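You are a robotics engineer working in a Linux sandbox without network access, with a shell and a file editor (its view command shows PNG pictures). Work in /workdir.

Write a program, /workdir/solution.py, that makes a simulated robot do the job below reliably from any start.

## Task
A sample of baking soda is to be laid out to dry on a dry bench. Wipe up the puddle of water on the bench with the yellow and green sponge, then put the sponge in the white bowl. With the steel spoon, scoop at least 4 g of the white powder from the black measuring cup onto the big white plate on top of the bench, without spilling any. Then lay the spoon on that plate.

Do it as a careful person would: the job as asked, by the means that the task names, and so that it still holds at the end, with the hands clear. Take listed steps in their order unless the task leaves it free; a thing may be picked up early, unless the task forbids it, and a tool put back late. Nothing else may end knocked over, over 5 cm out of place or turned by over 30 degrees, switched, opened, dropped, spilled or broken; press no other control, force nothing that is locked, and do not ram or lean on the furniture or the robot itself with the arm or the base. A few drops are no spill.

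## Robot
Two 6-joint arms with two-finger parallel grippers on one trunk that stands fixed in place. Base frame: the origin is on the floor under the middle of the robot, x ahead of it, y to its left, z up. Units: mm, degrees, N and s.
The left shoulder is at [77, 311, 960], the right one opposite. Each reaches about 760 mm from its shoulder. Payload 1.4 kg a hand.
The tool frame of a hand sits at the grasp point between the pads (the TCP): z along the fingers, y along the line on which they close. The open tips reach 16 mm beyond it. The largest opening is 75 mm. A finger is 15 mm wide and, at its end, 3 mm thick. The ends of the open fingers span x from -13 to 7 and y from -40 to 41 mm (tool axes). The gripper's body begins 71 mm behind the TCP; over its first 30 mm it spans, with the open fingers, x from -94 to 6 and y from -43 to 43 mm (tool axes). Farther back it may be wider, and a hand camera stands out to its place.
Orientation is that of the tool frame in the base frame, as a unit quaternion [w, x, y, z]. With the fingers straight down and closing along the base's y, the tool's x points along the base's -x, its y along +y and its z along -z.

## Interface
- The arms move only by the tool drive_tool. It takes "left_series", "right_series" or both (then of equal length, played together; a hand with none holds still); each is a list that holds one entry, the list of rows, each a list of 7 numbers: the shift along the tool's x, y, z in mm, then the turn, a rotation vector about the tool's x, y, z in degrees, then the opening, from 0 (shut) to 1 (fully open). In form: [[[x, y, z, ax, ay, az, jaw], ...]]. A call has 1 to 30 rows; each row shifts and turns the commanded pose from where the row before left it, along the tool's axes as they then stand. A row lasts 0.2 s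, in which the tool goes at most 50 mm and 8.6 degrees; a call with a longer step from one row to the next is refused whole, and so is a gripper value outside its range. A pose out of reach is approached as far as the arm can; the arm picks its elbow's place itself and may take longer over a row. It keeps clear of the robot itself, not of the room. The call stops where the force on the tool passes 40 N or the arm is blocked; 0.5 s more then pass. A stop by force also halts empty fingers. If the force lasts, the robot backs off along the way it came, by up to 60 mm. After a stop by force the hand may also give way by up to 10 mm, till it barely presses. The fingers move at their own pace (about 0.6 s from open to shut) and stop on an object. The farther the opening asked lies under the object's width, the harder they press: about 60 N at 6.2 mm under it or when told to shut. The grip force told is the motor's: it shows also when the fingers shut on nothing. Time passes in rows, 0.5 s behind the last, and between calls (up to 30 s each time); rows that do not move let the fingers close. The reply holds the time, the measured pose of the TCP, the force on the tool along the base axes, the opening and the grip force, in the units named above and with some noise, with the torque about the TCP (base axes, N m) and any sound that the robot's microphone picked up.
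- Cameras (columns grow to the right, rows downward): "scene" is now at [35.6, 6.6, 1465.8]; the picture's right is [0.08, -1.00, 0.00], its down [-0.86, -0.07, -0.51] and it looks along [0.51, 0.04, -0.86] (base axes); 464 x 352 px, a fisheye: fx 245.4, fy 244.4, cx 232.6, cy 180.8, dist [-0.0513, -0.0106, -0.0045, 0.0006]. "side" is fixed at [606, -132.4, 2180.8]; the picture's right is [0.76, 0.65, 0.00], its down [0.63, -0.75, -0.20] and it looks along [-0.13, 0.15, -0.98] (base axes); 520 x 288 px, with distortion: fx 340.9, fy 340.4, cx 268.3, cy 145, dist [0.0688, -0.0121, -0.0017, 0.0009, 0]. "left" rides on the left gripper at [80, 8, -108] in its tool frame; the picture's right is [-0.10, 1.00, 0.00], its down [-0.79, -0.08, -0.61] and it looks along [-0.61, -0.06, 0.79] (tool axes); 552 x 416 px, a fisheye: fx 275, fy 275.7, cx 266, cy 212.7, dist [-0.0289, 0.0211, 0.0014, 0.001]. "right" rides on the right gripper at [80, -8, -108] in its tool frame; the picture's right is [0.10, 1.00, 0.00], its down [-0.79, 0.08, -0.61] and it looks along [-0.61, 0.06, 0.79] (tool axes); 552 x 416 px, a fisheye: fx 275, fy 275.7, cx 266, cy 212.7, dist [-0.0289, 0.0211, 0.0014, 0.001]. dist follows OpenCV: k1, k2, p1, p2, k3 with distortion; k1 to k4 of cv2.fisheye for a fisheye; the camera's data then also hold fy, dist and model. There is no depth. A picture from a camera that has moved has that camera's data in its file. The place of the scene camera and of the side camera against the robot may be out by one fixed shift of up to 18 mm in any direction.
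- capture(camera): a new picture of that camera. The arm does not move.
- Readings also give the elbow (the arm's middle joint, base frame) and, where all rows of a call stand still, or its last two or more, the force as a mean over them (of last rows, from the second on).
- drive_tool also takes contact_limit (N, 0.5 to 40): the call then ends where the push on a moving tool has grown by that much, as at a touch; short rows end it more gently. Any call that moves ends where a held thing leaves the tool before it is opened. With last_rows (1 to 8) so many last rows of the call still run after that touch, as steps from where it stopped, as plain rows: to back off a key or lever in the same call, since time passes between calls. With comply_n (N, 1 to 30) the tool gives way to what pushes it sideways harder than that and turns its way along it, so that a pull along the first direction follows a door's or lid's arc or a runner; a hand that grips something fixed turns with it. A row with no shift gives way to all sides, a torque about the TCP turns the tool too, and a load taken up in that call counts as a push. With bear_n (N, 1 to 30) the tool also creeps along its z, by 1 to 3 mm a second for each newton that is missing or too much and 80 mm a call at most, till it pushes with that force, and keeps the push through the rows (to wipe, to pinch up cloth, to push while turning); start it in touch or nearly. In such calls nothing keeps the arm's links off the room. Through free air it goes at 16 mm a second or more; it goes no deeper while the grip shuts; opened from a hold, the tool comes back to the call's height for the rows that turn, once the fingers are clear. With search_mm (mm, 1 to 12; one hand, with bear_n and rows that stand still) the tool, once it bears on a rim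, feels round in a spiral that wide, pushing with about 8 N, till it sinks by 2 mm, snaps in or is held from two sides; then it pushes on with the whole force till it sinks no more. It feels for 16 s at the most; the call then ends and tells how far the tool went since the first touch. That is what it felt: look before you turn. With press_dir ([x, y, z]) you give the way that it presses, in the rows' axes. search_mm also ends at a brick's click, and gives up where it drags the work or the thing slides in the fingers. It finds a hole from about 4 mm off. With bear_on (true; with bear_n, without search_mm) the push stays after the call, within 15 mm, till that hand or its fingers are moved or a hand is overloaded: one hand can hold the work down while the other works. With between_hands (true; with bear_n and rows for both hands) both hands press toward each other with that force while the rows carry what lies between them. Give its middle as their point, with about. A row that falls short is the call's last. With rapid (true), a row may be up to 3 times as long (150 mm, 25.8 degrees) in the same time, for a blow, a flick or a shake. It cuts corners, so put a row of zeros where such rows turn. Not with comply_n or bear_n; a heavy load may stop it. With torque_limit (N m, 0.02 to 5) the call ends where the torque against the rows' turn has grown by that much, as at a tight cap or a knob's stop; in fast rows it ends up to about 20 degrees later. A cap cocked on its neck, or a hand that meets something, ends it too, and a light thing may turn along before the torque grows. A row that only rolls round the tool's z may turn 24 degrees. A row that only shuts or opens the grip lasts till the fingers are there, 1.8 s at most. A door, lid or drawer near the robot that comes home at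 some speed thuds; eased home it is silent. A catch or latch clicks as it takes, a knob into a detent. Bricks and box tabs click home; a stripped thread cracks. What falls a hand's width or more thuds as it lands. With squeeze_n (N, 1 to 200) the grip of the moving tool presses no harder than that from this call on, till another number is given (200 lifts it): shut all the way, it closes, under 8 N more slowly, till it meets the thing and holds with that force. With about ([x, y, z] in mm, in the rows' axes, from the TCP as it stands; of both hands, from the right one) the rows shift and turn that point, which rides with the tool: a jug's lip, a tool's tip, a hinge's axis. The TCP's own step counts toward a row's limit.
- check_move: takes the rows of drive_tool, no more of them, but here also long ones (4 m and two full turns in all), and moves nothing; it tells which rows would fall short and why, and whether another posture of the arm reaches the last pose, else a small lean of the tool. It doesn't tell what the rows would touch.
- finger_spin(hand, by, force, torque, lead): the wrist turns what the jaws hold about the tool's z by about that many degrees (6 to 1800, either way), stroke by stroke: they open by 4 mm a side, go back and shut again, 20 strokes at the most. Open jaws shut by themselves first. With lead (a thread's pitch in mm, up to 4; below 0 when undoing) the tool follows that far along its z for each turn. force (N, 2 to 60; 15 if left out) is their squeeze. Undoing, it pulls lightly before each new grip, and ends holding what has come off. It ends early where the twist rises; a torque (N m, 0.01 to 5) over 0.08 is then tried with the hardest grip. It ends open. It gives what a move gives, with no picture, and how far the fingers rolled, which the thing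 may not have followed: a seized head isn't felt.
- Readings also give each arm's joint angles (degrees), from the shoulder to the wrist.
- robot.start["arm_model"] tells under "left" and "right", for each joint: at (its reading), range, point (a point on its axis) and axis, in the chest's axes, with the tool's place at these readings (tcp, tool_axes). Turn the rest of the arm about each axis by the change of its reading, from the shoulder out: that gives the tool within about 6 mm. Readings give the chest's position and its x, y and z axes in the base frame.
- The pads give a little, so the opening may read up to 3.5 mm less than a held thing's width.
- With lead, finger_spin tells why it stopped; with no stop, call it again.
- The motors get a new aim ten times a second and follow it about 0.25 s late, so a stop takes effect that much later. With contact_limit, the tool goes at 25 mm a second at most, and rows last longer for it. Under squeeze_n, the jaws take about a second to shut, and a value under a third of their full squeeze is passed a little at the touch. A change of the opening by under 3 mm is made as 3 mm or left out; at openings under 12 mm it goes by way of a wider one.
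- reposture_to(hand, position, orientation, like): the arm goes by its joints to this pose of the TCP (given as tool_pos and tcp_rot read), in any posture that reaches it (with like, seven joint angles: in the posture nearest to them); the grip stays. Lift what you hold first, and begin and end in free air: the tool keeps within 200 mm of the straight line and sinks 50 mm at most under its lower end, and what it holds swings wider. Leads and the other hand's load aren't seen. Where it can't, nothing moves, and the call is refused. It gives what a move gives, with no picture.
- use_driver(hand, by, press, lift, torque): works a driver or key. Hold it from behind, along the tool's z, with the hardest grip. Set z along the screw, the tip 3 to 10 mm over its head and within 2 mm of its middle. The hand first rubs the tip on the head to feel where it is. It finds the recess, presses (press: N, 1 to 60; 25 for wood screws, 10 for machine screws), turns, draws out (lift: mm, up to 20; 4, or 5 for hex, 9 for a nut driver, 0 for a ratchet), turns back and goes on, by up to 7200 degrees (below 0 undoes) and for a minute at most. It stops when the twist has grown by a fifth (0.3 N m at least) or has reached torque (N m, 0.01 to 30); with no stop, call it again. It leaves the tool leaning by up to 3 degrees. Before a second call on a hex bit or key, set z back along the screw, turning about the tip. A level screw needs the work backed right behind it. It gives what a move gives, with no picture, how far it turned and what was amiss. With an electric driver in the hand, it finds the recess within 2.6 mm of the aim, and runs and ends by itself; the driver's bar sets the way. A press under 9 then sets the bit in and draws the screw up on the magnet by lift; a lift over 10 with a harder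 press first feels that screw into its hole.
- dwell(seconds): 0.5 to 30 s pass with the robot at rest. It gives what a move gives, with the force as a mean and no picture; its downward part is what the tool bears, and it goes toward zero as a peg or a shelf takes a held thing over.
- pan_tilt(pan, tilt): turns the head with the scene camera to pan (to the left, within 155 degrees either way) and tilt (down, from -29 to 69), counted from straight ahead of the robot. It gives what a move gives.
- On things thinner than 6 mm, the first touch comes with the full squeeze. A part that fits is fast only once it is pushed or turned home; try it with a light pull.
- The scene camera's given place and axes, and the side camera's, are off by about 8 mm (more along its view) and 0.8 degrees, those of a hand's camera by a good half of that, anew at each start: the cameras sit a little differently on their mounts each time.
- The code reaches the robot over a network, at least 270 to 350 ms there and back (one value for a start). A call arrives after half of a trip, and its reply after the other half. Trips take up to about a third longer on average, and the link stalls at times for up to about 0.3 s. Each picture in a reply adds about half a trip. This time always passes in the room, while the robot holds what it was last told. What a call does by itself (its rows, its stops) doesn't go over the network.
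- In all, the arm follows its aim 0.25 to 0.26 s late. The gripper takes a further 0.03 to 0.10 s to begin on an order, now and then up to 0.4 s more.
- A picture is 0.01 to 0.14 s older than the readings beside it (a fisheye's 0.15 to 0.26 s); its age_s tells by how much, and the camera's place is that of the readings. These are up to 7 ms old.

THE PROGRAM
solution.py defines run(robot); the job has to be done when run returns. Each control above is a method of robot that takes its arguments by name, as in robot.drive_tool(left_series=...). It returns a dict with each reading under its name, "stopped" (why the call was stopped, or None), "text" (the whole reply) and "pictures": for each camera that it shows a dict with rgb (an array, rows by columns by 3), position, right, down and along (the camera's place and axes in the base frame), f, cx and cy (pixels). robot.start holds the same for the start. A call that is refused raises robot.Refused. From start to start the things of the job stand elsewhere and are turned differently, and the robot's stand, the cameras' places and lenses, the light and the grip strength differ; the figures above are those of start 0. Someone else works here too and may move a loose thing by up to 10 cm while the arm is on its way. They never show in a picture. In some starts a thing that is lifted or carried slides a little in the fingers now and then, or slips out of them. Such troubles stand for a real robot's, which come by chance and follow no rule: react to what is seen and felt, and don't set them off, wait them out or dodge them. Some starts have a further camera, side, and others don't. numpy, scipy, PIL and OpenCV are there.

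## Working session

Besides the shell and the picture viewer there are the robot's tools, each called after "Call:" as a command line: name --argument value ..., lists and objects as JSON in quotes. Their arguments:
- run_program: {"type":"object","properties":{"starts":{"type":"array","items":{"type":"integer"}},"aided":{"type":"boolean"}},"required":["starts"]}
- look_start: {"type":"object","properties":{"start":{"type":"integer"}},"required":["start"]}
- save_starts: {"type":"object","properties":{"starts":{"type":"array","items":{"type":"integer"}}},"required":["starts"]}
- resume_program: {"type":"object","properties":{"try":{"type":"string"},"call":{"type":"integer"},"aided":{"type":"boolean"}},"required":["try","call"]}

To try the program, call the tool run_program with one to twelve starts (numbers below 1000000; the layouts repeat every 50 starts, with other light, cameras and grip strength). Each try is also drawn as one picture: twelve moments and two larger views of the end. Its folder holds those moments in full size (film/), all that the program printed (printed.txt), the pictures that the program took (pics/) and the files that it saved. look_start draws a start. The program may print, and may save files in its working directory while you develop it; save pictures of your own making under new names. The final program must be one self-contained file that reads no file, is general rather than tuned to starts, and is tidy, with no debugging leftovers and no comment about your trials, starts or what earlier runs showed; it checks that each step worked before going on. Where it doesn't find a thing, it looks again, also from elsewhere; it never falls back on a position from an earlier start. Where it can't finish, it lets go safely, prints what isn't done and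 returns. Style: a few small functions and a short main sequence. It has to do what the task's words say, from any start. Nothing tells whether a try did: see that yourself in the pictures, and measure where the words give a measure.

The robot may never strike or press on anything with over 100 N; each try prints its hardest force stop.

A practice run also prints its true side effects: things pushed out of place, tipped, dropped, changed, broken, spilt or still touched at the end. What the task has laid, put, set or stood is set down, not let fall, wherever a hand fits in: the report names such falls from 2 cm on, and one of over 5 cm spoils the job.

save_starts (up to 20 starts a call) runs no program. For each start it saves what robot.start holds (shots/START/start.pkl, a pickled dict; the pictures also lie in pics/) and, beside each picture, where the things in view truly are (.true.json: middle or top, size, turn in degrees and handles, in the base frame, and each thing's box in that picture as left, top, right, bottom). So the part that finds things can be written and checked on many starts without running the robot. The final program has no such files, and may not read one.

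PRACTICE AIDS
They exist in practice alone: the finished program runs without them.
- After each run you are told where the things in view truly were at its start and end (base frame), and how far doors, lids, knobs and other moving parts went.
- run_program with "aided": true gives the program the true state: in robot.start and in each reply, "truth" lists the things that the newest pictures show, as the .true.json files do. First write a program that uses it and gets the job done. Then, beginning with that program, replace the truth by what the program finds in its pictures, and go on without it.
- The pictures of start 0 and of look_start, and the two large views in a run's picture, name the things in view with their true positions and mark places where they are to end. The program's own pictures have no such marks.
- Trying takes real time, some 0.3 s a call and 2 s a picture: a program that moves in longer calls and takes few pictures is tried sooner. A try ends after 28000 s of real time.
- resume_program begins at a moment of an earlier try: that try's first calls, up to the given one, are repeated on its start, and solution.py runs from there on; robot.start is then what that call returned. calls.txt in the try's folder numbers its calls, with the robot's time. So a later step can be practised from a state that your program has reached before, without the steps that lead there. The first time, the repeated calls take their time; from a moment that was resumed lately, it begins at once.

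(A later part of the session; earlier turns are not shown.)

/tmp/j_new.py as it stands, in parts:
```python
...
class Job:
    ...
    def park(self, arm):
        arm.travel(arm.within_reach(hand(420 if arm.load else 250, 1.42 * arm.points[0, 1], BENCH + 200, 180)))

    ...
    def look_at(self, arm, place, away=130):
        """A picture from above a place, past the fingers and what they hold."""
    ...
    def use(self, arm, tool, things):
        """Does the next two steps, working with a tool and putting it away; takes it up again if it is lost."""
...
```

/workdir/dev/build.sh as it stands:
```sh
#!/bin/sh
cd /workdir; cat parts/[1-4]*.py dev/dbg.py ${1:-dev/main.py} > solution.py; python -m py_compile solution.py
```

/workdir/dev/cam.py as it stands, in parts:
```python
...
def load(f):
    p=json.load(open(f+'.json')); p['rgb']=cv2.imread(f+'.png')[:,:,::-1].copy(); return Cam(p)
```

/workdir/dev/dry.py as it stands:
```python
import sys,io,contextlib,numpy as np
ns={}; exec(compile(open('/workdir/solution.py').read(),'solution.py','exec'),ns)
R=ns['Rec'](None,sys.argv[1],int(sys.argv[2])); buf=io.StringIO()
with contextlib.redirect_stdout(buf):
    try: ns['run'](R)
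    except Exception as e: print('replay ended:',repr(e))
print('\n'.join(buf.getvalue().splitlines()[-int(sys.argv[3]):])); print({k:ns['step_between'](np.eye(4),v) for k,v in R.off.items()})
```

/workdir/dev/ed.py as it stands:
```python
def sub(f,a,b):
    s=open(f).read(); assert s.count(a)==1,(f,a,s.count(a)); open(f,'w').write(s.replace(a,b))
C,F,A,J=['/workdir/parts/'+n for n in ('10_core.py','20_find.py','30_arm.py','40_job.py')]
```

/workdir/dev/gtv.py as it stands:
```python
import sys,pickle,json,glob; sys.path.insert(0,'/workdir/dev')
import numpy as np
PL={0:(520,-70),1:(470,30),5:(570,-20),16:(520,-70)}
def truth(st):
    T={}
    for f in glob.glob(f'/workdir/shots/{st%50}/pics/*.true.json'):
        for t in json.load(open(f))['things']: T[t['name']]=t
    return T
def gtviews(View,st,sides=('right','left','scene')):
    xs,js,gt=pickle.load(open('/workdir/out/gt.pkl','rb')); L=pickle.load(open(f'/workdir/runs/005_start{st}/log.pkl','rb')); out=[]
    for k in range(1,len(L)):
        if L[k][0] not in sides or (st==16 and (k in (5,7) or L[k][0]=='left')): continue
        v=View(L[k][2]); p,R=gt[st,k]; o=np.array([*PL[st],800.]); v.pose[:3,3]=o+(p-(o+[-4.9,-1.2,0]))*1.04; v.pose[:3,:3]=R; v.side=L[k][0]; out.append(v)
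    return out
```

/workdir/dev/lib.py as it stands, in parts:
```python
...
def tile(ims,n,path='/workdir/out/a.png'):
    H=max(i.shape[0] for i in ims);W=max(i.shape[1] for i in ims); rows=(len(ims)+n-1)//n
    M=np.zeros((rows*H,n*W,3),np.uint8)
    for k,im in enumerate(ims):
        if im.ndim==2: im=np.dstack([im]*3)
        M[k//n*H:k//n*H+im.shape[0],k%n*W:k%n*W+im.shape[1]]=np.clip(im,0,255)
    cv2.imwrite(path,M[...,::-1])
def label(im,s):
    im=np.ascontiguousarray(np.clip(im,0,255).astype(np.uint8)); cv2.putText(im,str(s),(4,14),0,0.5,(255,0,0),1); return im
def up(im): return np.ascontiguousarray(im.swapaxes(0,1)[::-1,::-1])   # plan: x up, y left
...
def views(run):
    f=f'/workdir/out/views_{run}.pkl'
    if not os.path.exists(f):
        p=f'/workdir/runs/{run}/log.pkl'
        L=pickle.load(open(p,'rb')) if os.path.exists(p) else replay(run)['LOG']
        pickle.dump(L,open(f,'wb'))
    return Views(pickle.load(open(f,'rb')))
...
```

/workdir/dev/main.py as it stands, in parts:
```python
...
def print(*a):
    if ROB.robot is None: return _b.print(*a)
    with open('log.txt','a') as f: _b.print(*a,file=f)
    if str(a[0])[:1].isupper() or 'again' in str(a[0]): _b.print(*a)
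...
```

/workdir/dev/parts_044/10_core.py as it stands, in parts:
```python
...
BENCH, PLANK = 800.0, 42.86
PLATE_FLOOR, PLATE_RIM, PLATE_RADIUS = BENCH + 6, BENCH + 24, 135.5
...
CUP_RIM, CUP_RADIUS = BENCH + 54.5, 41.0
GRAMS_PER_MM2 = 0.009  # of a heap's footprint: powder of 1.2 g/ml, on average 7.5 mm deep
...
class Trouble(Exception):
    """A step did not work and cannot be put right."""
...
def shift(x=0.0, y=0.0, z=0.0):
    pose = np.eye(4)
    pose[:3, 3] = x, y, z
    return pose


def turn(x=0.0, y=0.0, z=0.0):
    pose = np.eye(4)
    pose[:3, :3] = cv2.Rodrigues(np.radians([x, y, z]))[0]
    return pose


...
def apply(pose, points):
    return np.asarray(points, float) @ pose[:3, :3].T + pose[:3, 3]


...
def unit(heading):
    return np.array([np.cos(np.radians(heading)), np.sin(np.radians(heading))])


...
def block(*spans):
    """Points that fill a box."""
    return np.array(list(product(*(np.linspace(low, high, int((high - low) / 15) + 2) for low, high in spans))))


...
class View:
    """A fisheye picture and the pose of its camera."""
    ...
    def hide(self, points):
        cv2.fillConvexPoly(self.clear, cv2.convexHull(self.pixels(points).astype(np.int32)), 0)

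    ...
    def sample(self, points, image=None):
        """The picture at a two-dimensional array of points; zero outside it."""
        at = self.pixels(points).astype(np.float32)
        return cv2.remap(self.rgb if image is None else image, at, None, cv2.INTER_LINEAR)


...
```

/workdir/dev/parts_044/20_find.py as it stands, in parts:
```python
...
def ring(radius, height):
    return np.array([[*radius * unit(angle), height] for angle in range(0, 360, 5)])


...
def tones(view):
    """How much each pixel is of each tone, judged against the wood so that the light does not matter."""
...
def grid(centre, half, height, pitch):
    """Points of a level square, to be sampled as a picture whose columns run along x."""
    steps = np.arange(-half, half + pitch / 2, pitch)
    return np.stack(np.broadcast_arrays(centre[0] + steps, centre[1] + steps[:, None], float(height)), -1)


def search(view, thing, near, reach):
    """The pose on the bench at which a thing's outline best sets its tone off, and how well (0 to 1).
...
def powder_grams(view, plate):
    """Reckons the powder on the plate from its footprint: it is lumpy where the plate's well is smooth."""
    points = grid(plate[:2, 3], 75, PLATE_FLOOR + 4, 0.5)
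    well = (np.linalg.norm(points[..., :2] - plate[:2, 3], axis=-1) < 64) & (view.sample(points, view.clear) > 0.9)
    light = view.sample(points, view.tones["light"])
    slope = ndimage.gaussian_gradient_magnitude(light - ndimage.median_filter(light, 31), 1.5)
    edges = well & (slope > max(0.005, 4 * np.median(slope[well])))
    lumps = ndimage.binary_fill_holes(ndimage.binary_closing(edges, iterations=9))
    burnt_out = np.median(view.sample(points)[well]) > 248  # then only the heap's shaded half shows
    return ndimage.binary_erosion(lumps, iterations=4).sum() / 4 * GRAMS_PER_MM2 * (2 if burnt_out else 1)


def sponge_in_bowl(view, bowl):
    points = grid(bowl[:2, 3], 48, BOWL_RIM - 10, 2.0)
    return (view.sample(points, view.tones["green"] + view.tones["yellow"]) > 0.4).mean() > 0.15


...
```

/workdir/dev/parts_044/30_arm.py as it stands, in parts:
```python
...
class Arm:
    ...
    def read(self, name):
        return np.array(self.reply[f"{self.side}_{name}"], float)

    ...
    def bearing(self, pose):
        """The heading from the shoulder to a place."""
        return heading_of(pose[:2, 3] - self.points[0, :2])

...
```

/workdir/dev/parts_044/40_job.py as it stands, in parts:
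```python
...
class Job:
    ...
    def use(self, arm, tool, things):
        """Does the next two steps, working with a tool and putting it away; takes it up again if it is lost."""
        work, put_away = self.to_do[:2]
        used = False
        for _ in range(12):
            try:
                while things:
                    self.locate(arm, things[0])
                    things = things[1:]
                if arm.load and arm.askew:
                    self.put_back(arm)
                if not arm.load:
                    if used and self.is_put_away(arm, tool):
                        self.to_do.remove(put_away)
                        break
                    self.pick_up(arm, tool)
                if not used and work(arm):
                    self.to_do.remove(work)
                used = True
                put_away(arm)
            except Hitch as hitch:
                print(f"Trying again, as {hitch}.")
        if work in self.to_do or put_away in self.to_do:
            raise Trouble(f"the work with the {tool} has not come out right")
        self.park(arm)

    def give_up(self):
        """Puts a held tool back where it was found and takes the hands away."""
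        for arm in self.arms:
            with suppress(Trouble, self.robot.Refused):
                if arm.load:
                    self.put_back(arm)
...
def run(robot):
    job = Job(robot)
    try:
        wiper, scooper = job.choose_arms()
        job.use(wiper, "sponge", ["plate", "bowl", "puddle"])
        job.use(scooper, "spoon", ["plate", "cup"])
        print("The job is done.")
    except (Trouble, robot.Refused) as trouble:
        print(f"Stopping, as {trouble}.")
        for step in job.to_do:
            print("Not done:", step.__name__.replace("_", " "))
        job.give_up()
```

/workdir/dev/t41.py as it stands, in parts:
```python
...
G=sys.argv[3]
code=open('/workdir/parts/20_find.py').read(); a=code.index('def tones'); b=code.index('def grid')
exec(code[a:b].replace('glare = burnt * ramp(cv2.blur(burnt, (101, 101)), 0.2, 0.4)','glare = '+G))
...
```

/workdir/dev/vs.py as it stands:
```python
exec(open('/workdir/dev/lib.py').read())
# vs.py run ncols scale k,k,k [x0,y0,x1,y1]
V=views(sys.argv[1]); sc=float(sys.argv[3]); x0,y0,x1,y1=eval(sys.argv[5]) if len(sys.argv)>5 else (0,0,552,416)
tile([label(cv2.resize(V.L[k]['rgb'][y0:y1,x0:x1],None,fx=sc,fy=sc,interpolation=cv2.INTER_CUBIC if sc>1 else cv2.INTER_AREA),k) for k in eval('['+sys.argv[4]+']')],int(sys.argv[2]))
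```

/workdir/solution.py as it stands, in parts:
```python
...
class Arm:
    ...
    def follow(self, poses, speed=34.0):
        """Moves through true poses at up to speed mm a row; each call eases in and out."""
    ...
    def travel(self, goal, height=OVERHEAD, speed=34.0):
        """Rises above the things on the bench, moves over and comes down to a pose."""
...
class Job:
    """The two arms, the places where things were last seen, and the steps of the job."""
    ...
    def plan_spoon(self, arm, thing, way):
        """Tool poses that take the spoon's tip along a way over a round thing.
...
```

View /workdir/out/a.png

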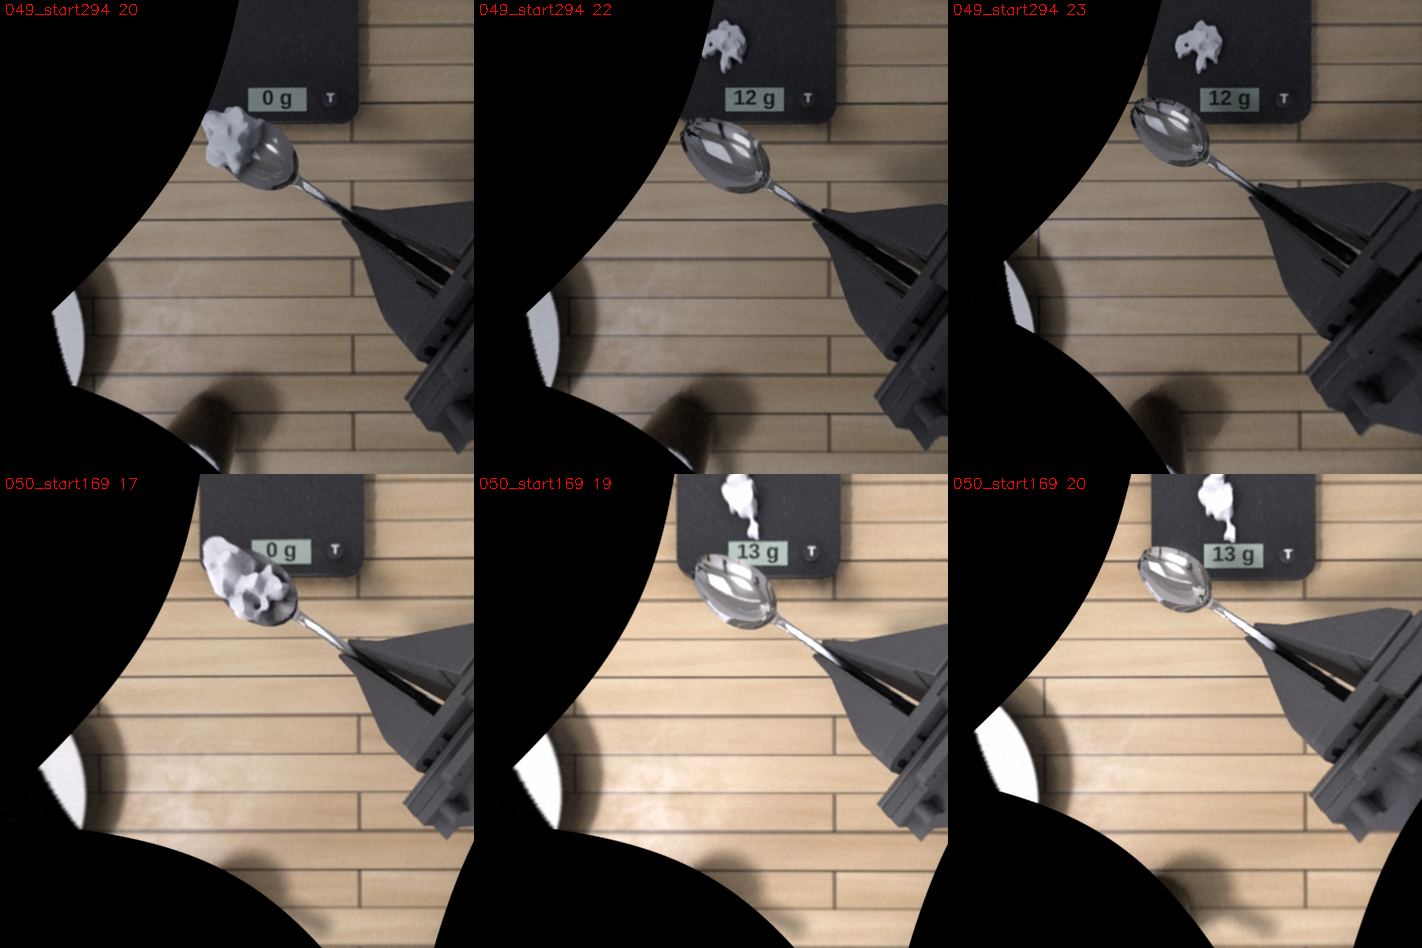

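```bash
cd /workdir && cat > dev/crumbs.py <<'EOF'
exec(open('/workdir/dev/lib.py').read())
import re
# the end of each try, round the cup and the way to the plate, from the film's last frame
ims=[]
for run in sorted(os.path.basename(r) for a in sys.argv[1:] for r in glob.glob('/workdir/runs/'+a+'*')):
    J=sorted(glob.glob(f'/workdir/runs/{run}/pics/*_scene.json'))
    if not J: continue
    p=json.load(open(J[-1])); f=cv2.imread(sorted(glob.glob(f'/workdir/runs/{run}/film/*.png'))[-1])[...,::-1]
    w=round(464*400/352); x0=(640-w)//2; p['rgb']=f[:,x0:x0+w]; s=400/352
    p['f']*=s; p['fy']*=s; p['cx']=(p['cx']+.5)*s-.5; p['cy']=(p['cy']+.5)*s-.5; v=View(p)
    sc,c=search(v,'cup',(420,-260),230)
    im=up(v.sample(grid(c[:2,3]+[20,60],190,800,1.25)))[30:-30]
    ims.append(label(im,run[:3]+':'+run[9:]))
tile(ims,5); print(len(ims))
EOF
python3 dev/crumbs.py 044 035
```

```text
20
```

View /workdir/out/a.png

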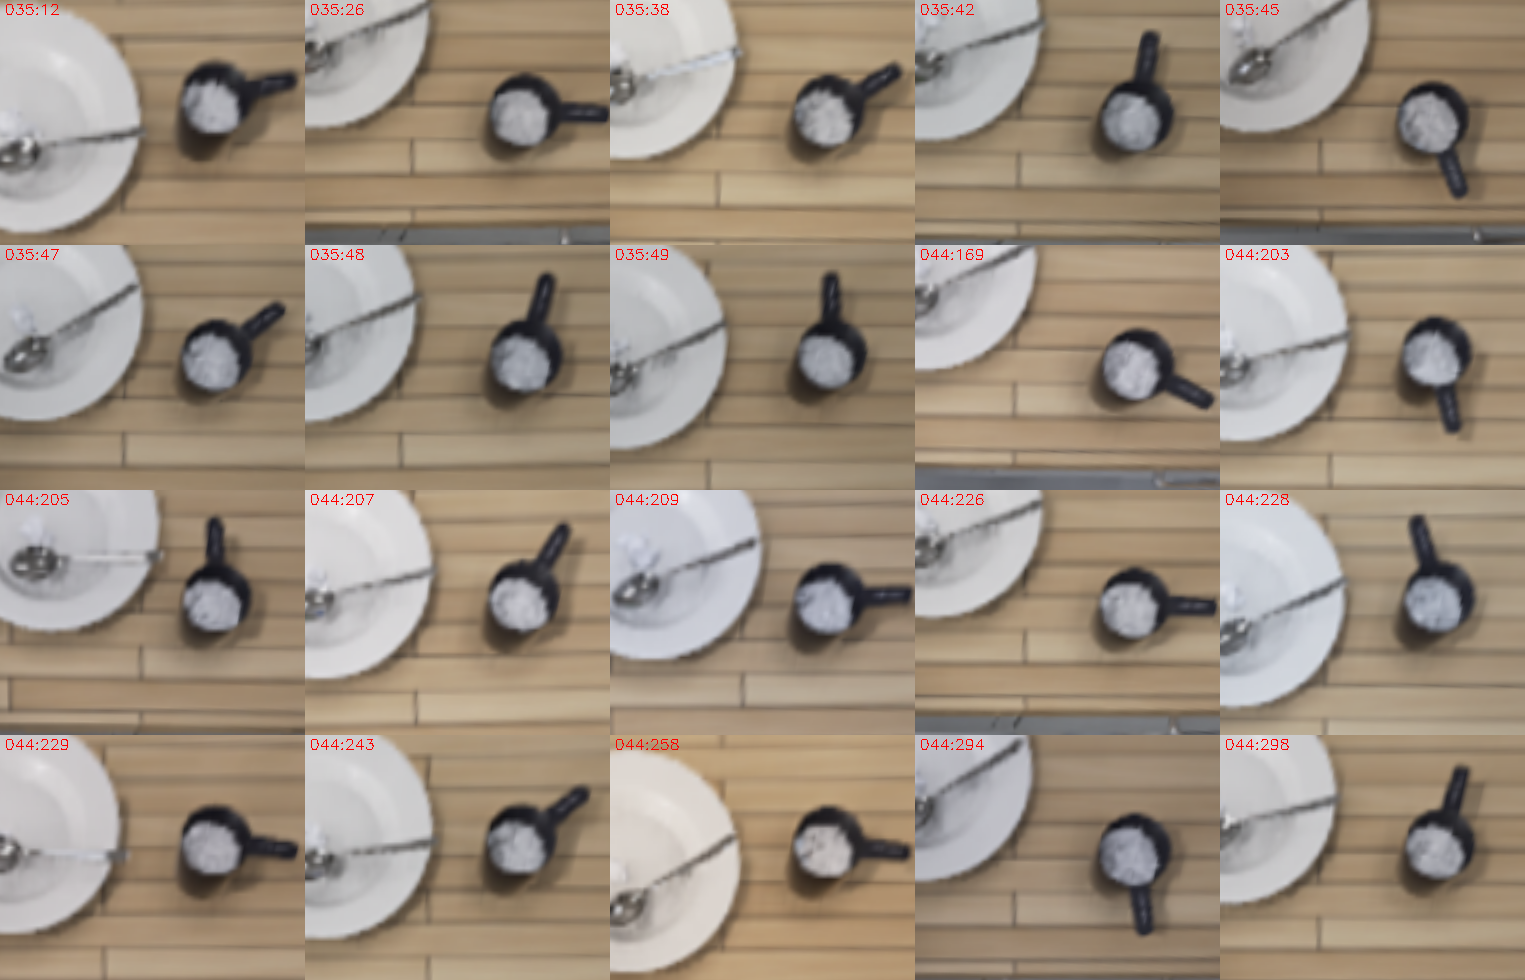

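```bash
cd /workdir && sed -i 's/190,800,1.25)))\[30:-30\]/190,800,1.9)))[20:-20]/; s/tile(ims,5)/tile(ims,8)/' dev/crumbs.py && python3 dev/crumbs.py 032 033 034 038
```

```text
42
```

View /workdir/out/a.png

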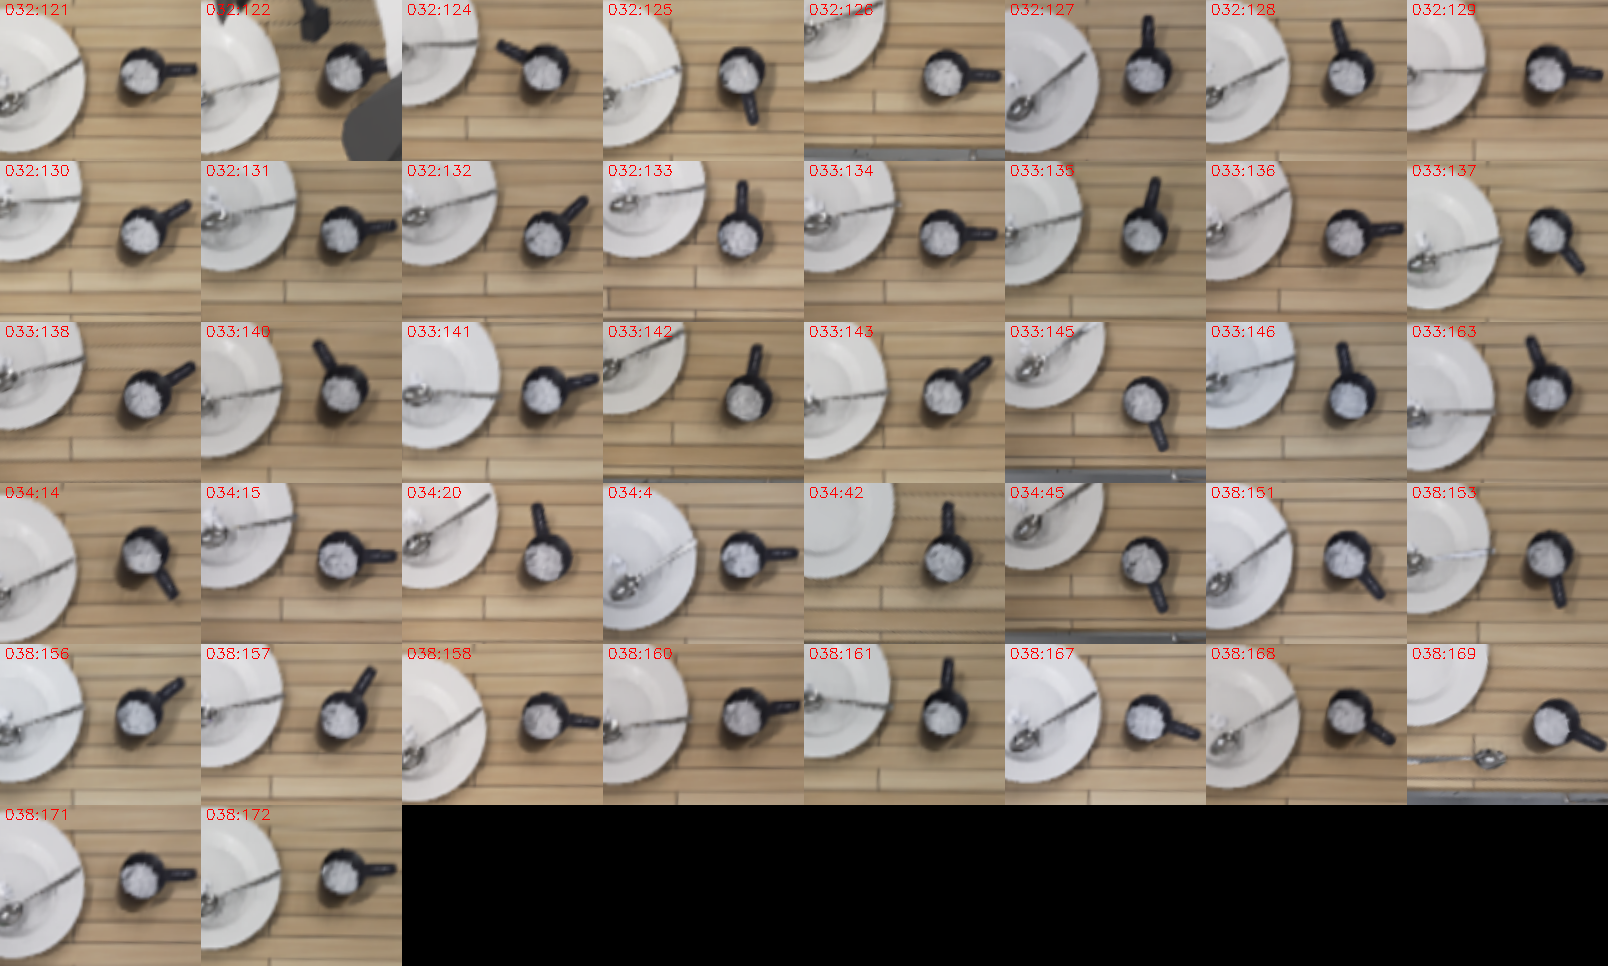

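```bash
cd /workdir && cat > dev/e.py <<'EOF'
exec(open('/workdir/dev/ed.py').read())
sub(F,'''    burnt_out = np.median(view.sample(points)[well]) > 248  # then only the heap's shaded half shows
    return ndimage.binary_erosion(lumps, iterations=4).sum() / 4 * GRAMS_PER_MM2 * (2 if burnt_out else 1)
''','''    burnt_out = np.median(view.sample(points)[well]) > 248  # then the heap's lit side does not show
    return ndimage.binary_erosion(lumps, iterations=4).sum() / 4 * GRAMS_PER_MM2 * (1.5 if burnt_out else 1)


def crumbs_on_bench(view, cup, plate):
    """Whether small white patches lie on the wood round the cup or on the way from there to the plate."""
    for place, radius, rim in ((cup, CUP_RADIUS + 4, CUP_RIM), (plate, PLATE_RADIUS + 6, PLATE_RIM)):
        view.hide(apply(place, np.vstack([ring(radius, rim - BENCH), ring(0.7 * radius, 0)])))
    points = grid(cup[:2, 3], 260, BENCH + 3, 1.0)
    white = view.sample(points, np.minimum(view.tones["white"], view.tones["steel"]) * view.clear) > 0.7
    patches = ndimage.label(ndimage.binary_opening(white, iterations=2))[0]
    near = np.any([np.linalg.norm(points - step, axis=-1) < 70 for step in np.linspace(cup, plate, 9)[:, :3, 3]], 0)
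    return (np.bincount(patches.ravel())[patches[near]] < 1500).any()
''')
sub(J,'''        if work in self.to_do or put_away in self.to_do:
            raise Trouble(f"the work with the {tool} has not come out right")
        self.park(arm)
''','''        if work in self.to_do or put_away in self.to_do:
            raise Trouble(f"the work with the {tool} has not come out right")

    def check_for_spill(self, arm):
        between = shift(*(0.7 * self.places["cup"] + 0.3 * self.places["plate"])[:3, 3])
        view = self.look_at(arm, shift(*50 * unit(arm.bearing(between))) @ between, 170)
        if crumbs_on_bench(view, self.places["cup"], self.places["plate"]):
            raise Trouble("some powder seems to have been spilt on the bench")
''')
sub(J,'''        job.use(scooper, "spoon", ["plate", "cup"])
''','''        job.park(wiper)
        job.use(scooper, "spoon", ["plate", "cup"])
        job.check_for_spill(scooper)
        job.park(scooper)
''')
EOF
python3 dev/e.py; cat > dev/t46.py <<'EOF'
exec(open('/workdir/dev/lib.py').read())
import re
ims=[];n=0
for run in sorted(os.path.basename(r) for a in sys.argv[1:] for r in glob.glob('/workdir/runs/'+a+'*')):
    V=views(run); log=open(f'/workdir/runs/{run}/log.txt').read()
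    get=lambda t:[(int(k),shift(float(x),float(y),800)@turn(z=float(h))) for k,x,y,h in re.findall(r'find %s view (\d+) \[\s*(\S+)\s+(\S+)\s+\S+\s+(\S+?)\s*\].*OK'%t,log)]
    if not get('cup') or not get('spoon'): continue
    k,cup=get('cup')[0]; plate=[p for j,p in get('plate') if j<k][-1]; v=V[k]
    v.hide(apply(get('spoon')[0][1],block((-165,40),(-26,26),(0,18))))
    r=crumbs_on_bench(v,cup,plate); n+=1
    if r or len(ims)<2:
        print(run,k,r); g=grid(cup[:2,3]+[0,60],190,803,1.25)
        ims+=[label(up(v.sample(g)),f'{run[9:]} {r}'),up(v.sample(g,255*np.minimum(v.tones["white"],v.tones["steel"])*v.clear+60*(1-v.clear)))]
print(n); tile(ims[:20],4)
EOF
python3 dev/t46.py 032 033 034 035 038 044
```

```text
032_start121 12 False
032_start122 16 True
032_start125 12 True
032_start126 13 True
032_start127 13 True
033_start137 12 True
033_start145 13 True
034_start14 12 True
035_start45 12 True
038_start151 12 True
038_start167 12 True
038_start168 14 True
044_start169 12 True
61
```

View /workdir/out/a.png

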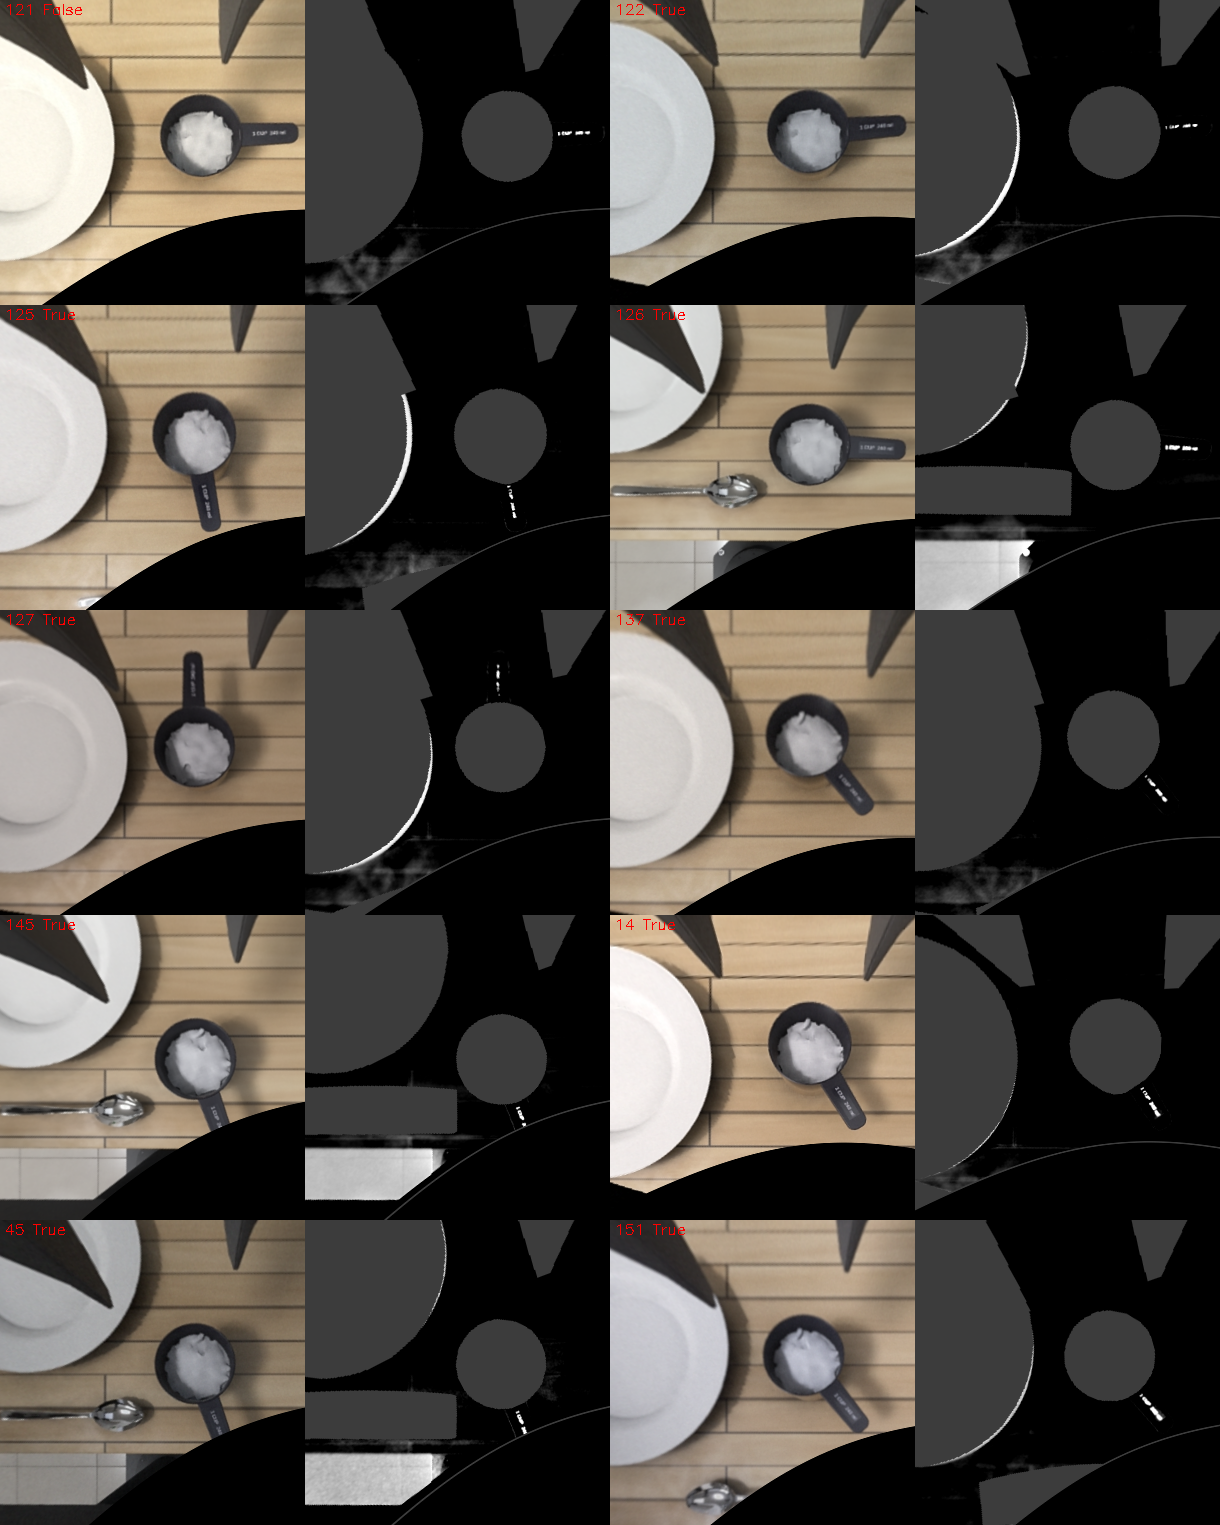

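```bash
cd /workdir && python3 - <<'EOF'
p='/workdir/parts/20_find.py'; s=open(p).read(); a=s.index('def crumbs_on_bench'); b=s.index('def sponge_in_bowl')
s=s[:a]+'''def crumbs_on_bench(view, cup, plate):
    """Whether white specks, with mostly wood round them, lie by the cup or on the way from there to the plate."""
    points = grid(cup[:2, 3], 220, BENCH + 3, 1.0)
    near = np.any([np.linalg.norm(points - step, axis=-1) < 75 for step in np.linspace(cup, plate, 9)[:, :3, 3]], 0)
    white, steel, wood = (view.sample(points, image * view.clear)
                          for image in (view.tones["white"], view.tones["steel"], view.wood))
    specks = ndimage.binary_opening((white > 0.7) & (steel > 0.7), iterations=2)
    return (near & specks & (ndimage.uniform_filter(wood - 2 * white, 21) > 0.1)).any()


'''+s[b:]
open(p,'w').write(s)
EOF
python3 dev/t46.py 032 033 034 035 038 044
```

```text
032_start121 12 False
61
```

```bash
cd /workdir && cat > dev/x5.py <<'EOF'


# ---- practice experiment: tip a little powder on the wood
_approach=Job.approach; _once=[]
def _ap(s,arm,thing,plan,slack,**k):
    if thing=='plate' and arm.load=='spoon' and not _once:
        _once.append(1); c,p=s.places['cup'][:2,3],s.places['plate'][:2,3]
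        s.places['spot']=shift(*c+65*(p-c)/np.linalg.norm(p-c),BENCH)
        path=s.plan_spoon(arm,'spot',[(0,0,112,-6),(0,0,85,20),(0,0,55,45),(0,0,40,66)]); del s.places['spot']
        arm.travel(path[0],CUP_RIM+20,12); arm.follow(path[1:],8); arm.follow(path[-2::-1],14)
    return _approach(s,arm,thing,plan,slack,**k)
Job.approach=_ap
EOF
sh dev/build.sh; cat dev/x5.py >> solution.py; python3 dev/dry.py 044_start258 108 8 | cut -c1-150 | head -5; echo '["044_start258", 108]' > resume.json
```

```text
   find cup view 21 [ 460.7 -257.2  800.   -95.1] 0.66 1.0 OK
[108] 268s spoon_powder_onto_the_plate r [ 421. -341.  899.] miss [ 0. -2. -3.] F [-2.  3.  0.] gap 7.8 
[109] 268s spoon_powder_onto_the_plate r [ 421. -341.  899.] miss [-35. -34.  -3.] F [-2.  3.  0.] gap 7.8 
Stopping, as end of record at call 109.
Not done: spoon powder onto the plate
```

Call:
resume_program --try "044_start258" --call 108

```text
start 258: the program ran to its end; ended at 512 s after 67 calls; force stops 0; side effects: none; picture: runs/051_start258/film.png
truly, at the start (base frame, mm): sponge middle [453.0, 206.0, 816.0]; used cereal bowl middle [620.0, 180.0, 834.0], turned -90.0 degrees; spoon middle [252.0, -177.0, 809.0], turned 93.0 degrees; measuring cup middle [468.0, -281.0, 828.0], turned -97.0 degrees; dinner plate middle [470.0, -20.0, 812.0], turned -90.0 degrees; cutlery basket middle [396.0, 796.0, 833.0], turned 0.0 degrees
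truly, at the end (base frame, mm): sponge middle [625.0, 177.0, 841.0]; used cereal bowl middle [620.0, 180.0, 834.0], turned -90.0 degrees; spoon middle [450.0, -66.0, 822.0], turned 122.0 degrees; measuring cup middle [468.0, -281.0, 828.0], turned -97.0 degrees; dinner plate middle [470.0, -20.0, 812.0], turned -90.0 degrees; used mug middle [350.0, -668.0, 847.0], turned -90.0 degrees; right bench drawer middle [440.0, -463.0, 674.0], slid to 0.0 (shut 0.0, open 420.0); cutlery basket middle [396.0, 796.0, 833.0], turned 0.0 degrees
truly, parts that move: right bench drawer slides from 0 (shut) to 420 (open) mm: 0 at the start, 0 to 0 on the way, 0 at the end; kitchen scale tare button slides from 0 (shut) to 2 (open) mm: -0 at the start, -0 to -0 on the way, -0 at the end; left bench drawer slides from 0 (shut) to 420 (open) mm: 0 at the start, 0 to 0 on the way, 0 at the end; spray bottle trigger turns from 0 (shut) to 20 (open) degrees: -0 at the start, -0 to -0 on the way, -0 at the end
About 5 g of powder are on the plate.
About 14 g of powder are on the plate.
The job is done.
```

```bash
cd /workdir && rm resume.json; sh dev/build.sh; R=$(ls runs | tail -1); N=$(python3 -c "import pickle;print(len(pickle.load(open('runs/$R/log.pkl','rb'))))"); python3 dev/vs.py $R 2 1 $((N-2)),$((N-1))
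```

```text
(no output)
```

View /workdir/out/a.png

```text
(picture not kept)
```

```bash
cd /workdir && ls resume.json 2>&1; cat > dev/e.py <<'EOF'
exec(open('/workdir/dev/ed.py').read())
sub(J,'''        between = shift(*(0.7 * self.places["cup"] + 0.3 * self.places["plate"])[:3, 3])
        view = self.look_at(arm, shift(*50 * unit(arm.bearing(between))) @ between, 170)
        if crumbs_on_bench(view, self.places["cup"], self.places["plate"]):
''','''        cup, plate = self.places["cup"], self.places["plate"]
        if crumbs_on_bench(self.look_at(arm, shift(*(0.7 * cup + 0.3 * plate)[:3, 3]), 170), cup, plate):
''')
sub('/workdir/dev/x5.py','(0,0,55,45),(0,0,40,66)]','(0,0,55,45),(0,0,35,66),(0,0,30,82)]')
sub('/workdir/dev/x5.py','c+65*','c+78*')
EOF
python3 dev/e.py; sh dev/build.sh; cat dev/x5.py >> solution.py; python3 dev/dry.py 044_start258 108 8 | cut -c1-150 | sed -n 3,4p; echo '["044_start258", 108]' > resume.json
```

```text
ls: cannot access 'resume.json': No such file or directory
[109] 268s spoon_powder_onto_the_plate r [ 421. -341.  899.] miss [-39. -46.  -3.] F [-2.  3.  0.] gap 7.8 
Stopping, as end of record at call 109.
```

```bash
cd /workdir && ls && cat resume.json && wc -l parts/* && cat dev/build.sh && cat dev/x5.py
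```

```text
__pycache__
dev
out
parts
pics
resume.json
runs
shots
solution.py
start0
["044_start258", 108]
  214 parts/10_core.py
  211 parts/20_find.py
  224 parts/30_arm.py
  422 parts/40_job.py
 1071 total
#!/bin/sh
cd /workdir; cat parts/[1-4]*.py dev/dbg.py ${1:-dev/main.py} > solution.py; python -m py_compile solution.py


# ---- practice experiment: tip a little powder on the wood
_approach=Job.approach; _once=[]
def _ap(s,arm,thing,plan,slack,**k):
    if thing=='plate' and arm.load=='spoon' and not _once:
        _once.append(1); c,p=s.places['cup'][:2,3],s.places['plate'][:2,3]
        s.places['spot']=shift(*c+78*(p-c)/np.linalg.norm(p-c),BENCH)
        path=s.plan_spoon(arm,'spot',[(0,0,112,-6),(0,0,85,20),(0,0,55,45),(0,0,35,66),(0,0,30,82)]); del s.places['spot']
        arm.travel(path[0],CUP_RIM+20,12); arm.follow(path[1:],8); arm.follow(path[-2::-1],14)
    return _approach(s,arm,thing,plan,slack,**k)
Job.approach=_ap
```

Call:
resume_program --try "044_start258" --call 108

```text
start 258: the program ran to its end; ended at 604 s after 92 calls; force stops 0; side effects: none; picture: runs/052_start258/film.png
truly, at the start (base frame, mm): sponge middle [453.0, 206.0, 816.0]; used cereal bowl middle [620.0, 180.0, 834.0], turned -90.0 degrees; spoon middle [252.0, -177.0, 809.0], turned 93.0 degrees; measuring cup middle [468.0, -281.0, 828.0], turned -97.0 degrees; dinner plate middle [470.0, -20.0, 812.0], turned -90.0 degrees; cutlery basket middle [396.0, 796.0, 833.0], turned 0.0 degrees
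truly, at the end (base frame, mm): sponge middle [625.0, 177.0, 841.0]; used cereal bowl middle [620.0, 180.0, 834.0], turned -90.0 degrees; spoon middle [449.0, -66.0, 822.0], turned 123.0 degrees; measuring cup middle [468.0, -281.0, 828.0], turned -97.0 degrees; dinner plate middle [470.0, -20.0, 812.0], turned -90.0 degrees; used mug middle [350.0, -668.0, 847.0], turned -90.0 degrees; right bench drawer middle [440.0, -463.0, 674.0], slid to 0.0 (shut 0.0, open 420.0); cutlery basket middle [396.0, 796.0, 833.0], turned 0.0 degrees
truly, parts that move: right bench drawer slides from 0 (shut) to 420 (open) mm: 0 at the start, 0 to 0 on the way, 0 at the end; left bench drawer slides from 0 (shut) to 420 (open) mm: 0 at the start, 0 to 0 on the way, 0 at the end; spray bottle trigger turns from 0 (shut) to 20 (open) degrees: -0 at the start, -0 to -0 on the way, -0 at the end; kitchen scale tare button slides from 0 (shut) to 2 (open) mm: -0 at the start, -0 to -0 on the way, -0 at the end
About 0 g of powder are on the plate.
About 8 g of powder are on the plate.
About 16 g of powder are on the plate.
Stopping, as some powder seems to have been spilt on the bench.
```

```bash
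cd /workdir && ls runs/052_start258 runs/052_start258/pics | tail -40 && cat dev/vs.py
```

```text
runs/052_start258:
calls.pkl
calls.txt
film
film.png
log.pkl
log.txt
pics
printed.txt
solution.py

runs/052_start258/pics:
154_right.json
154_right.png
166_right.json
166_right.png
169_right.json
169_right.png
172_right.json
172_right.png
184_right.json
184_right.png
196_right.json
196_right.png
199_right.json
199_right.png
202_right.json
202_right.png
212_right.json
212_right.png
223_right.json
223_right.png
226_right.json
226_right.png
236_right.json
236_right.png
239_right.json
239_right.png
exec(open('/workdir/dev/lib.py').read())
# vs.py run ncols scale k,k,k [x0,y0,x1,y1]
V=views(sys.argv[1]); sc=float(sys.argv[3]); x0,y0,x1,y1=eval(sys.argv[5]) if len(sys.argv)>5 else (0,0,552,416)
tile([label(cv2.resize(V.L[k]['rgb'][y0:y1,x0:x1],None,fx=sc,fy=sc,interpolation=cv2.INTER_CUBIC if sc>1 else cv2.INTER_AREA),k) for k in eval('['+sys.argv[4]+']')],int(sys.argv[2]))
```

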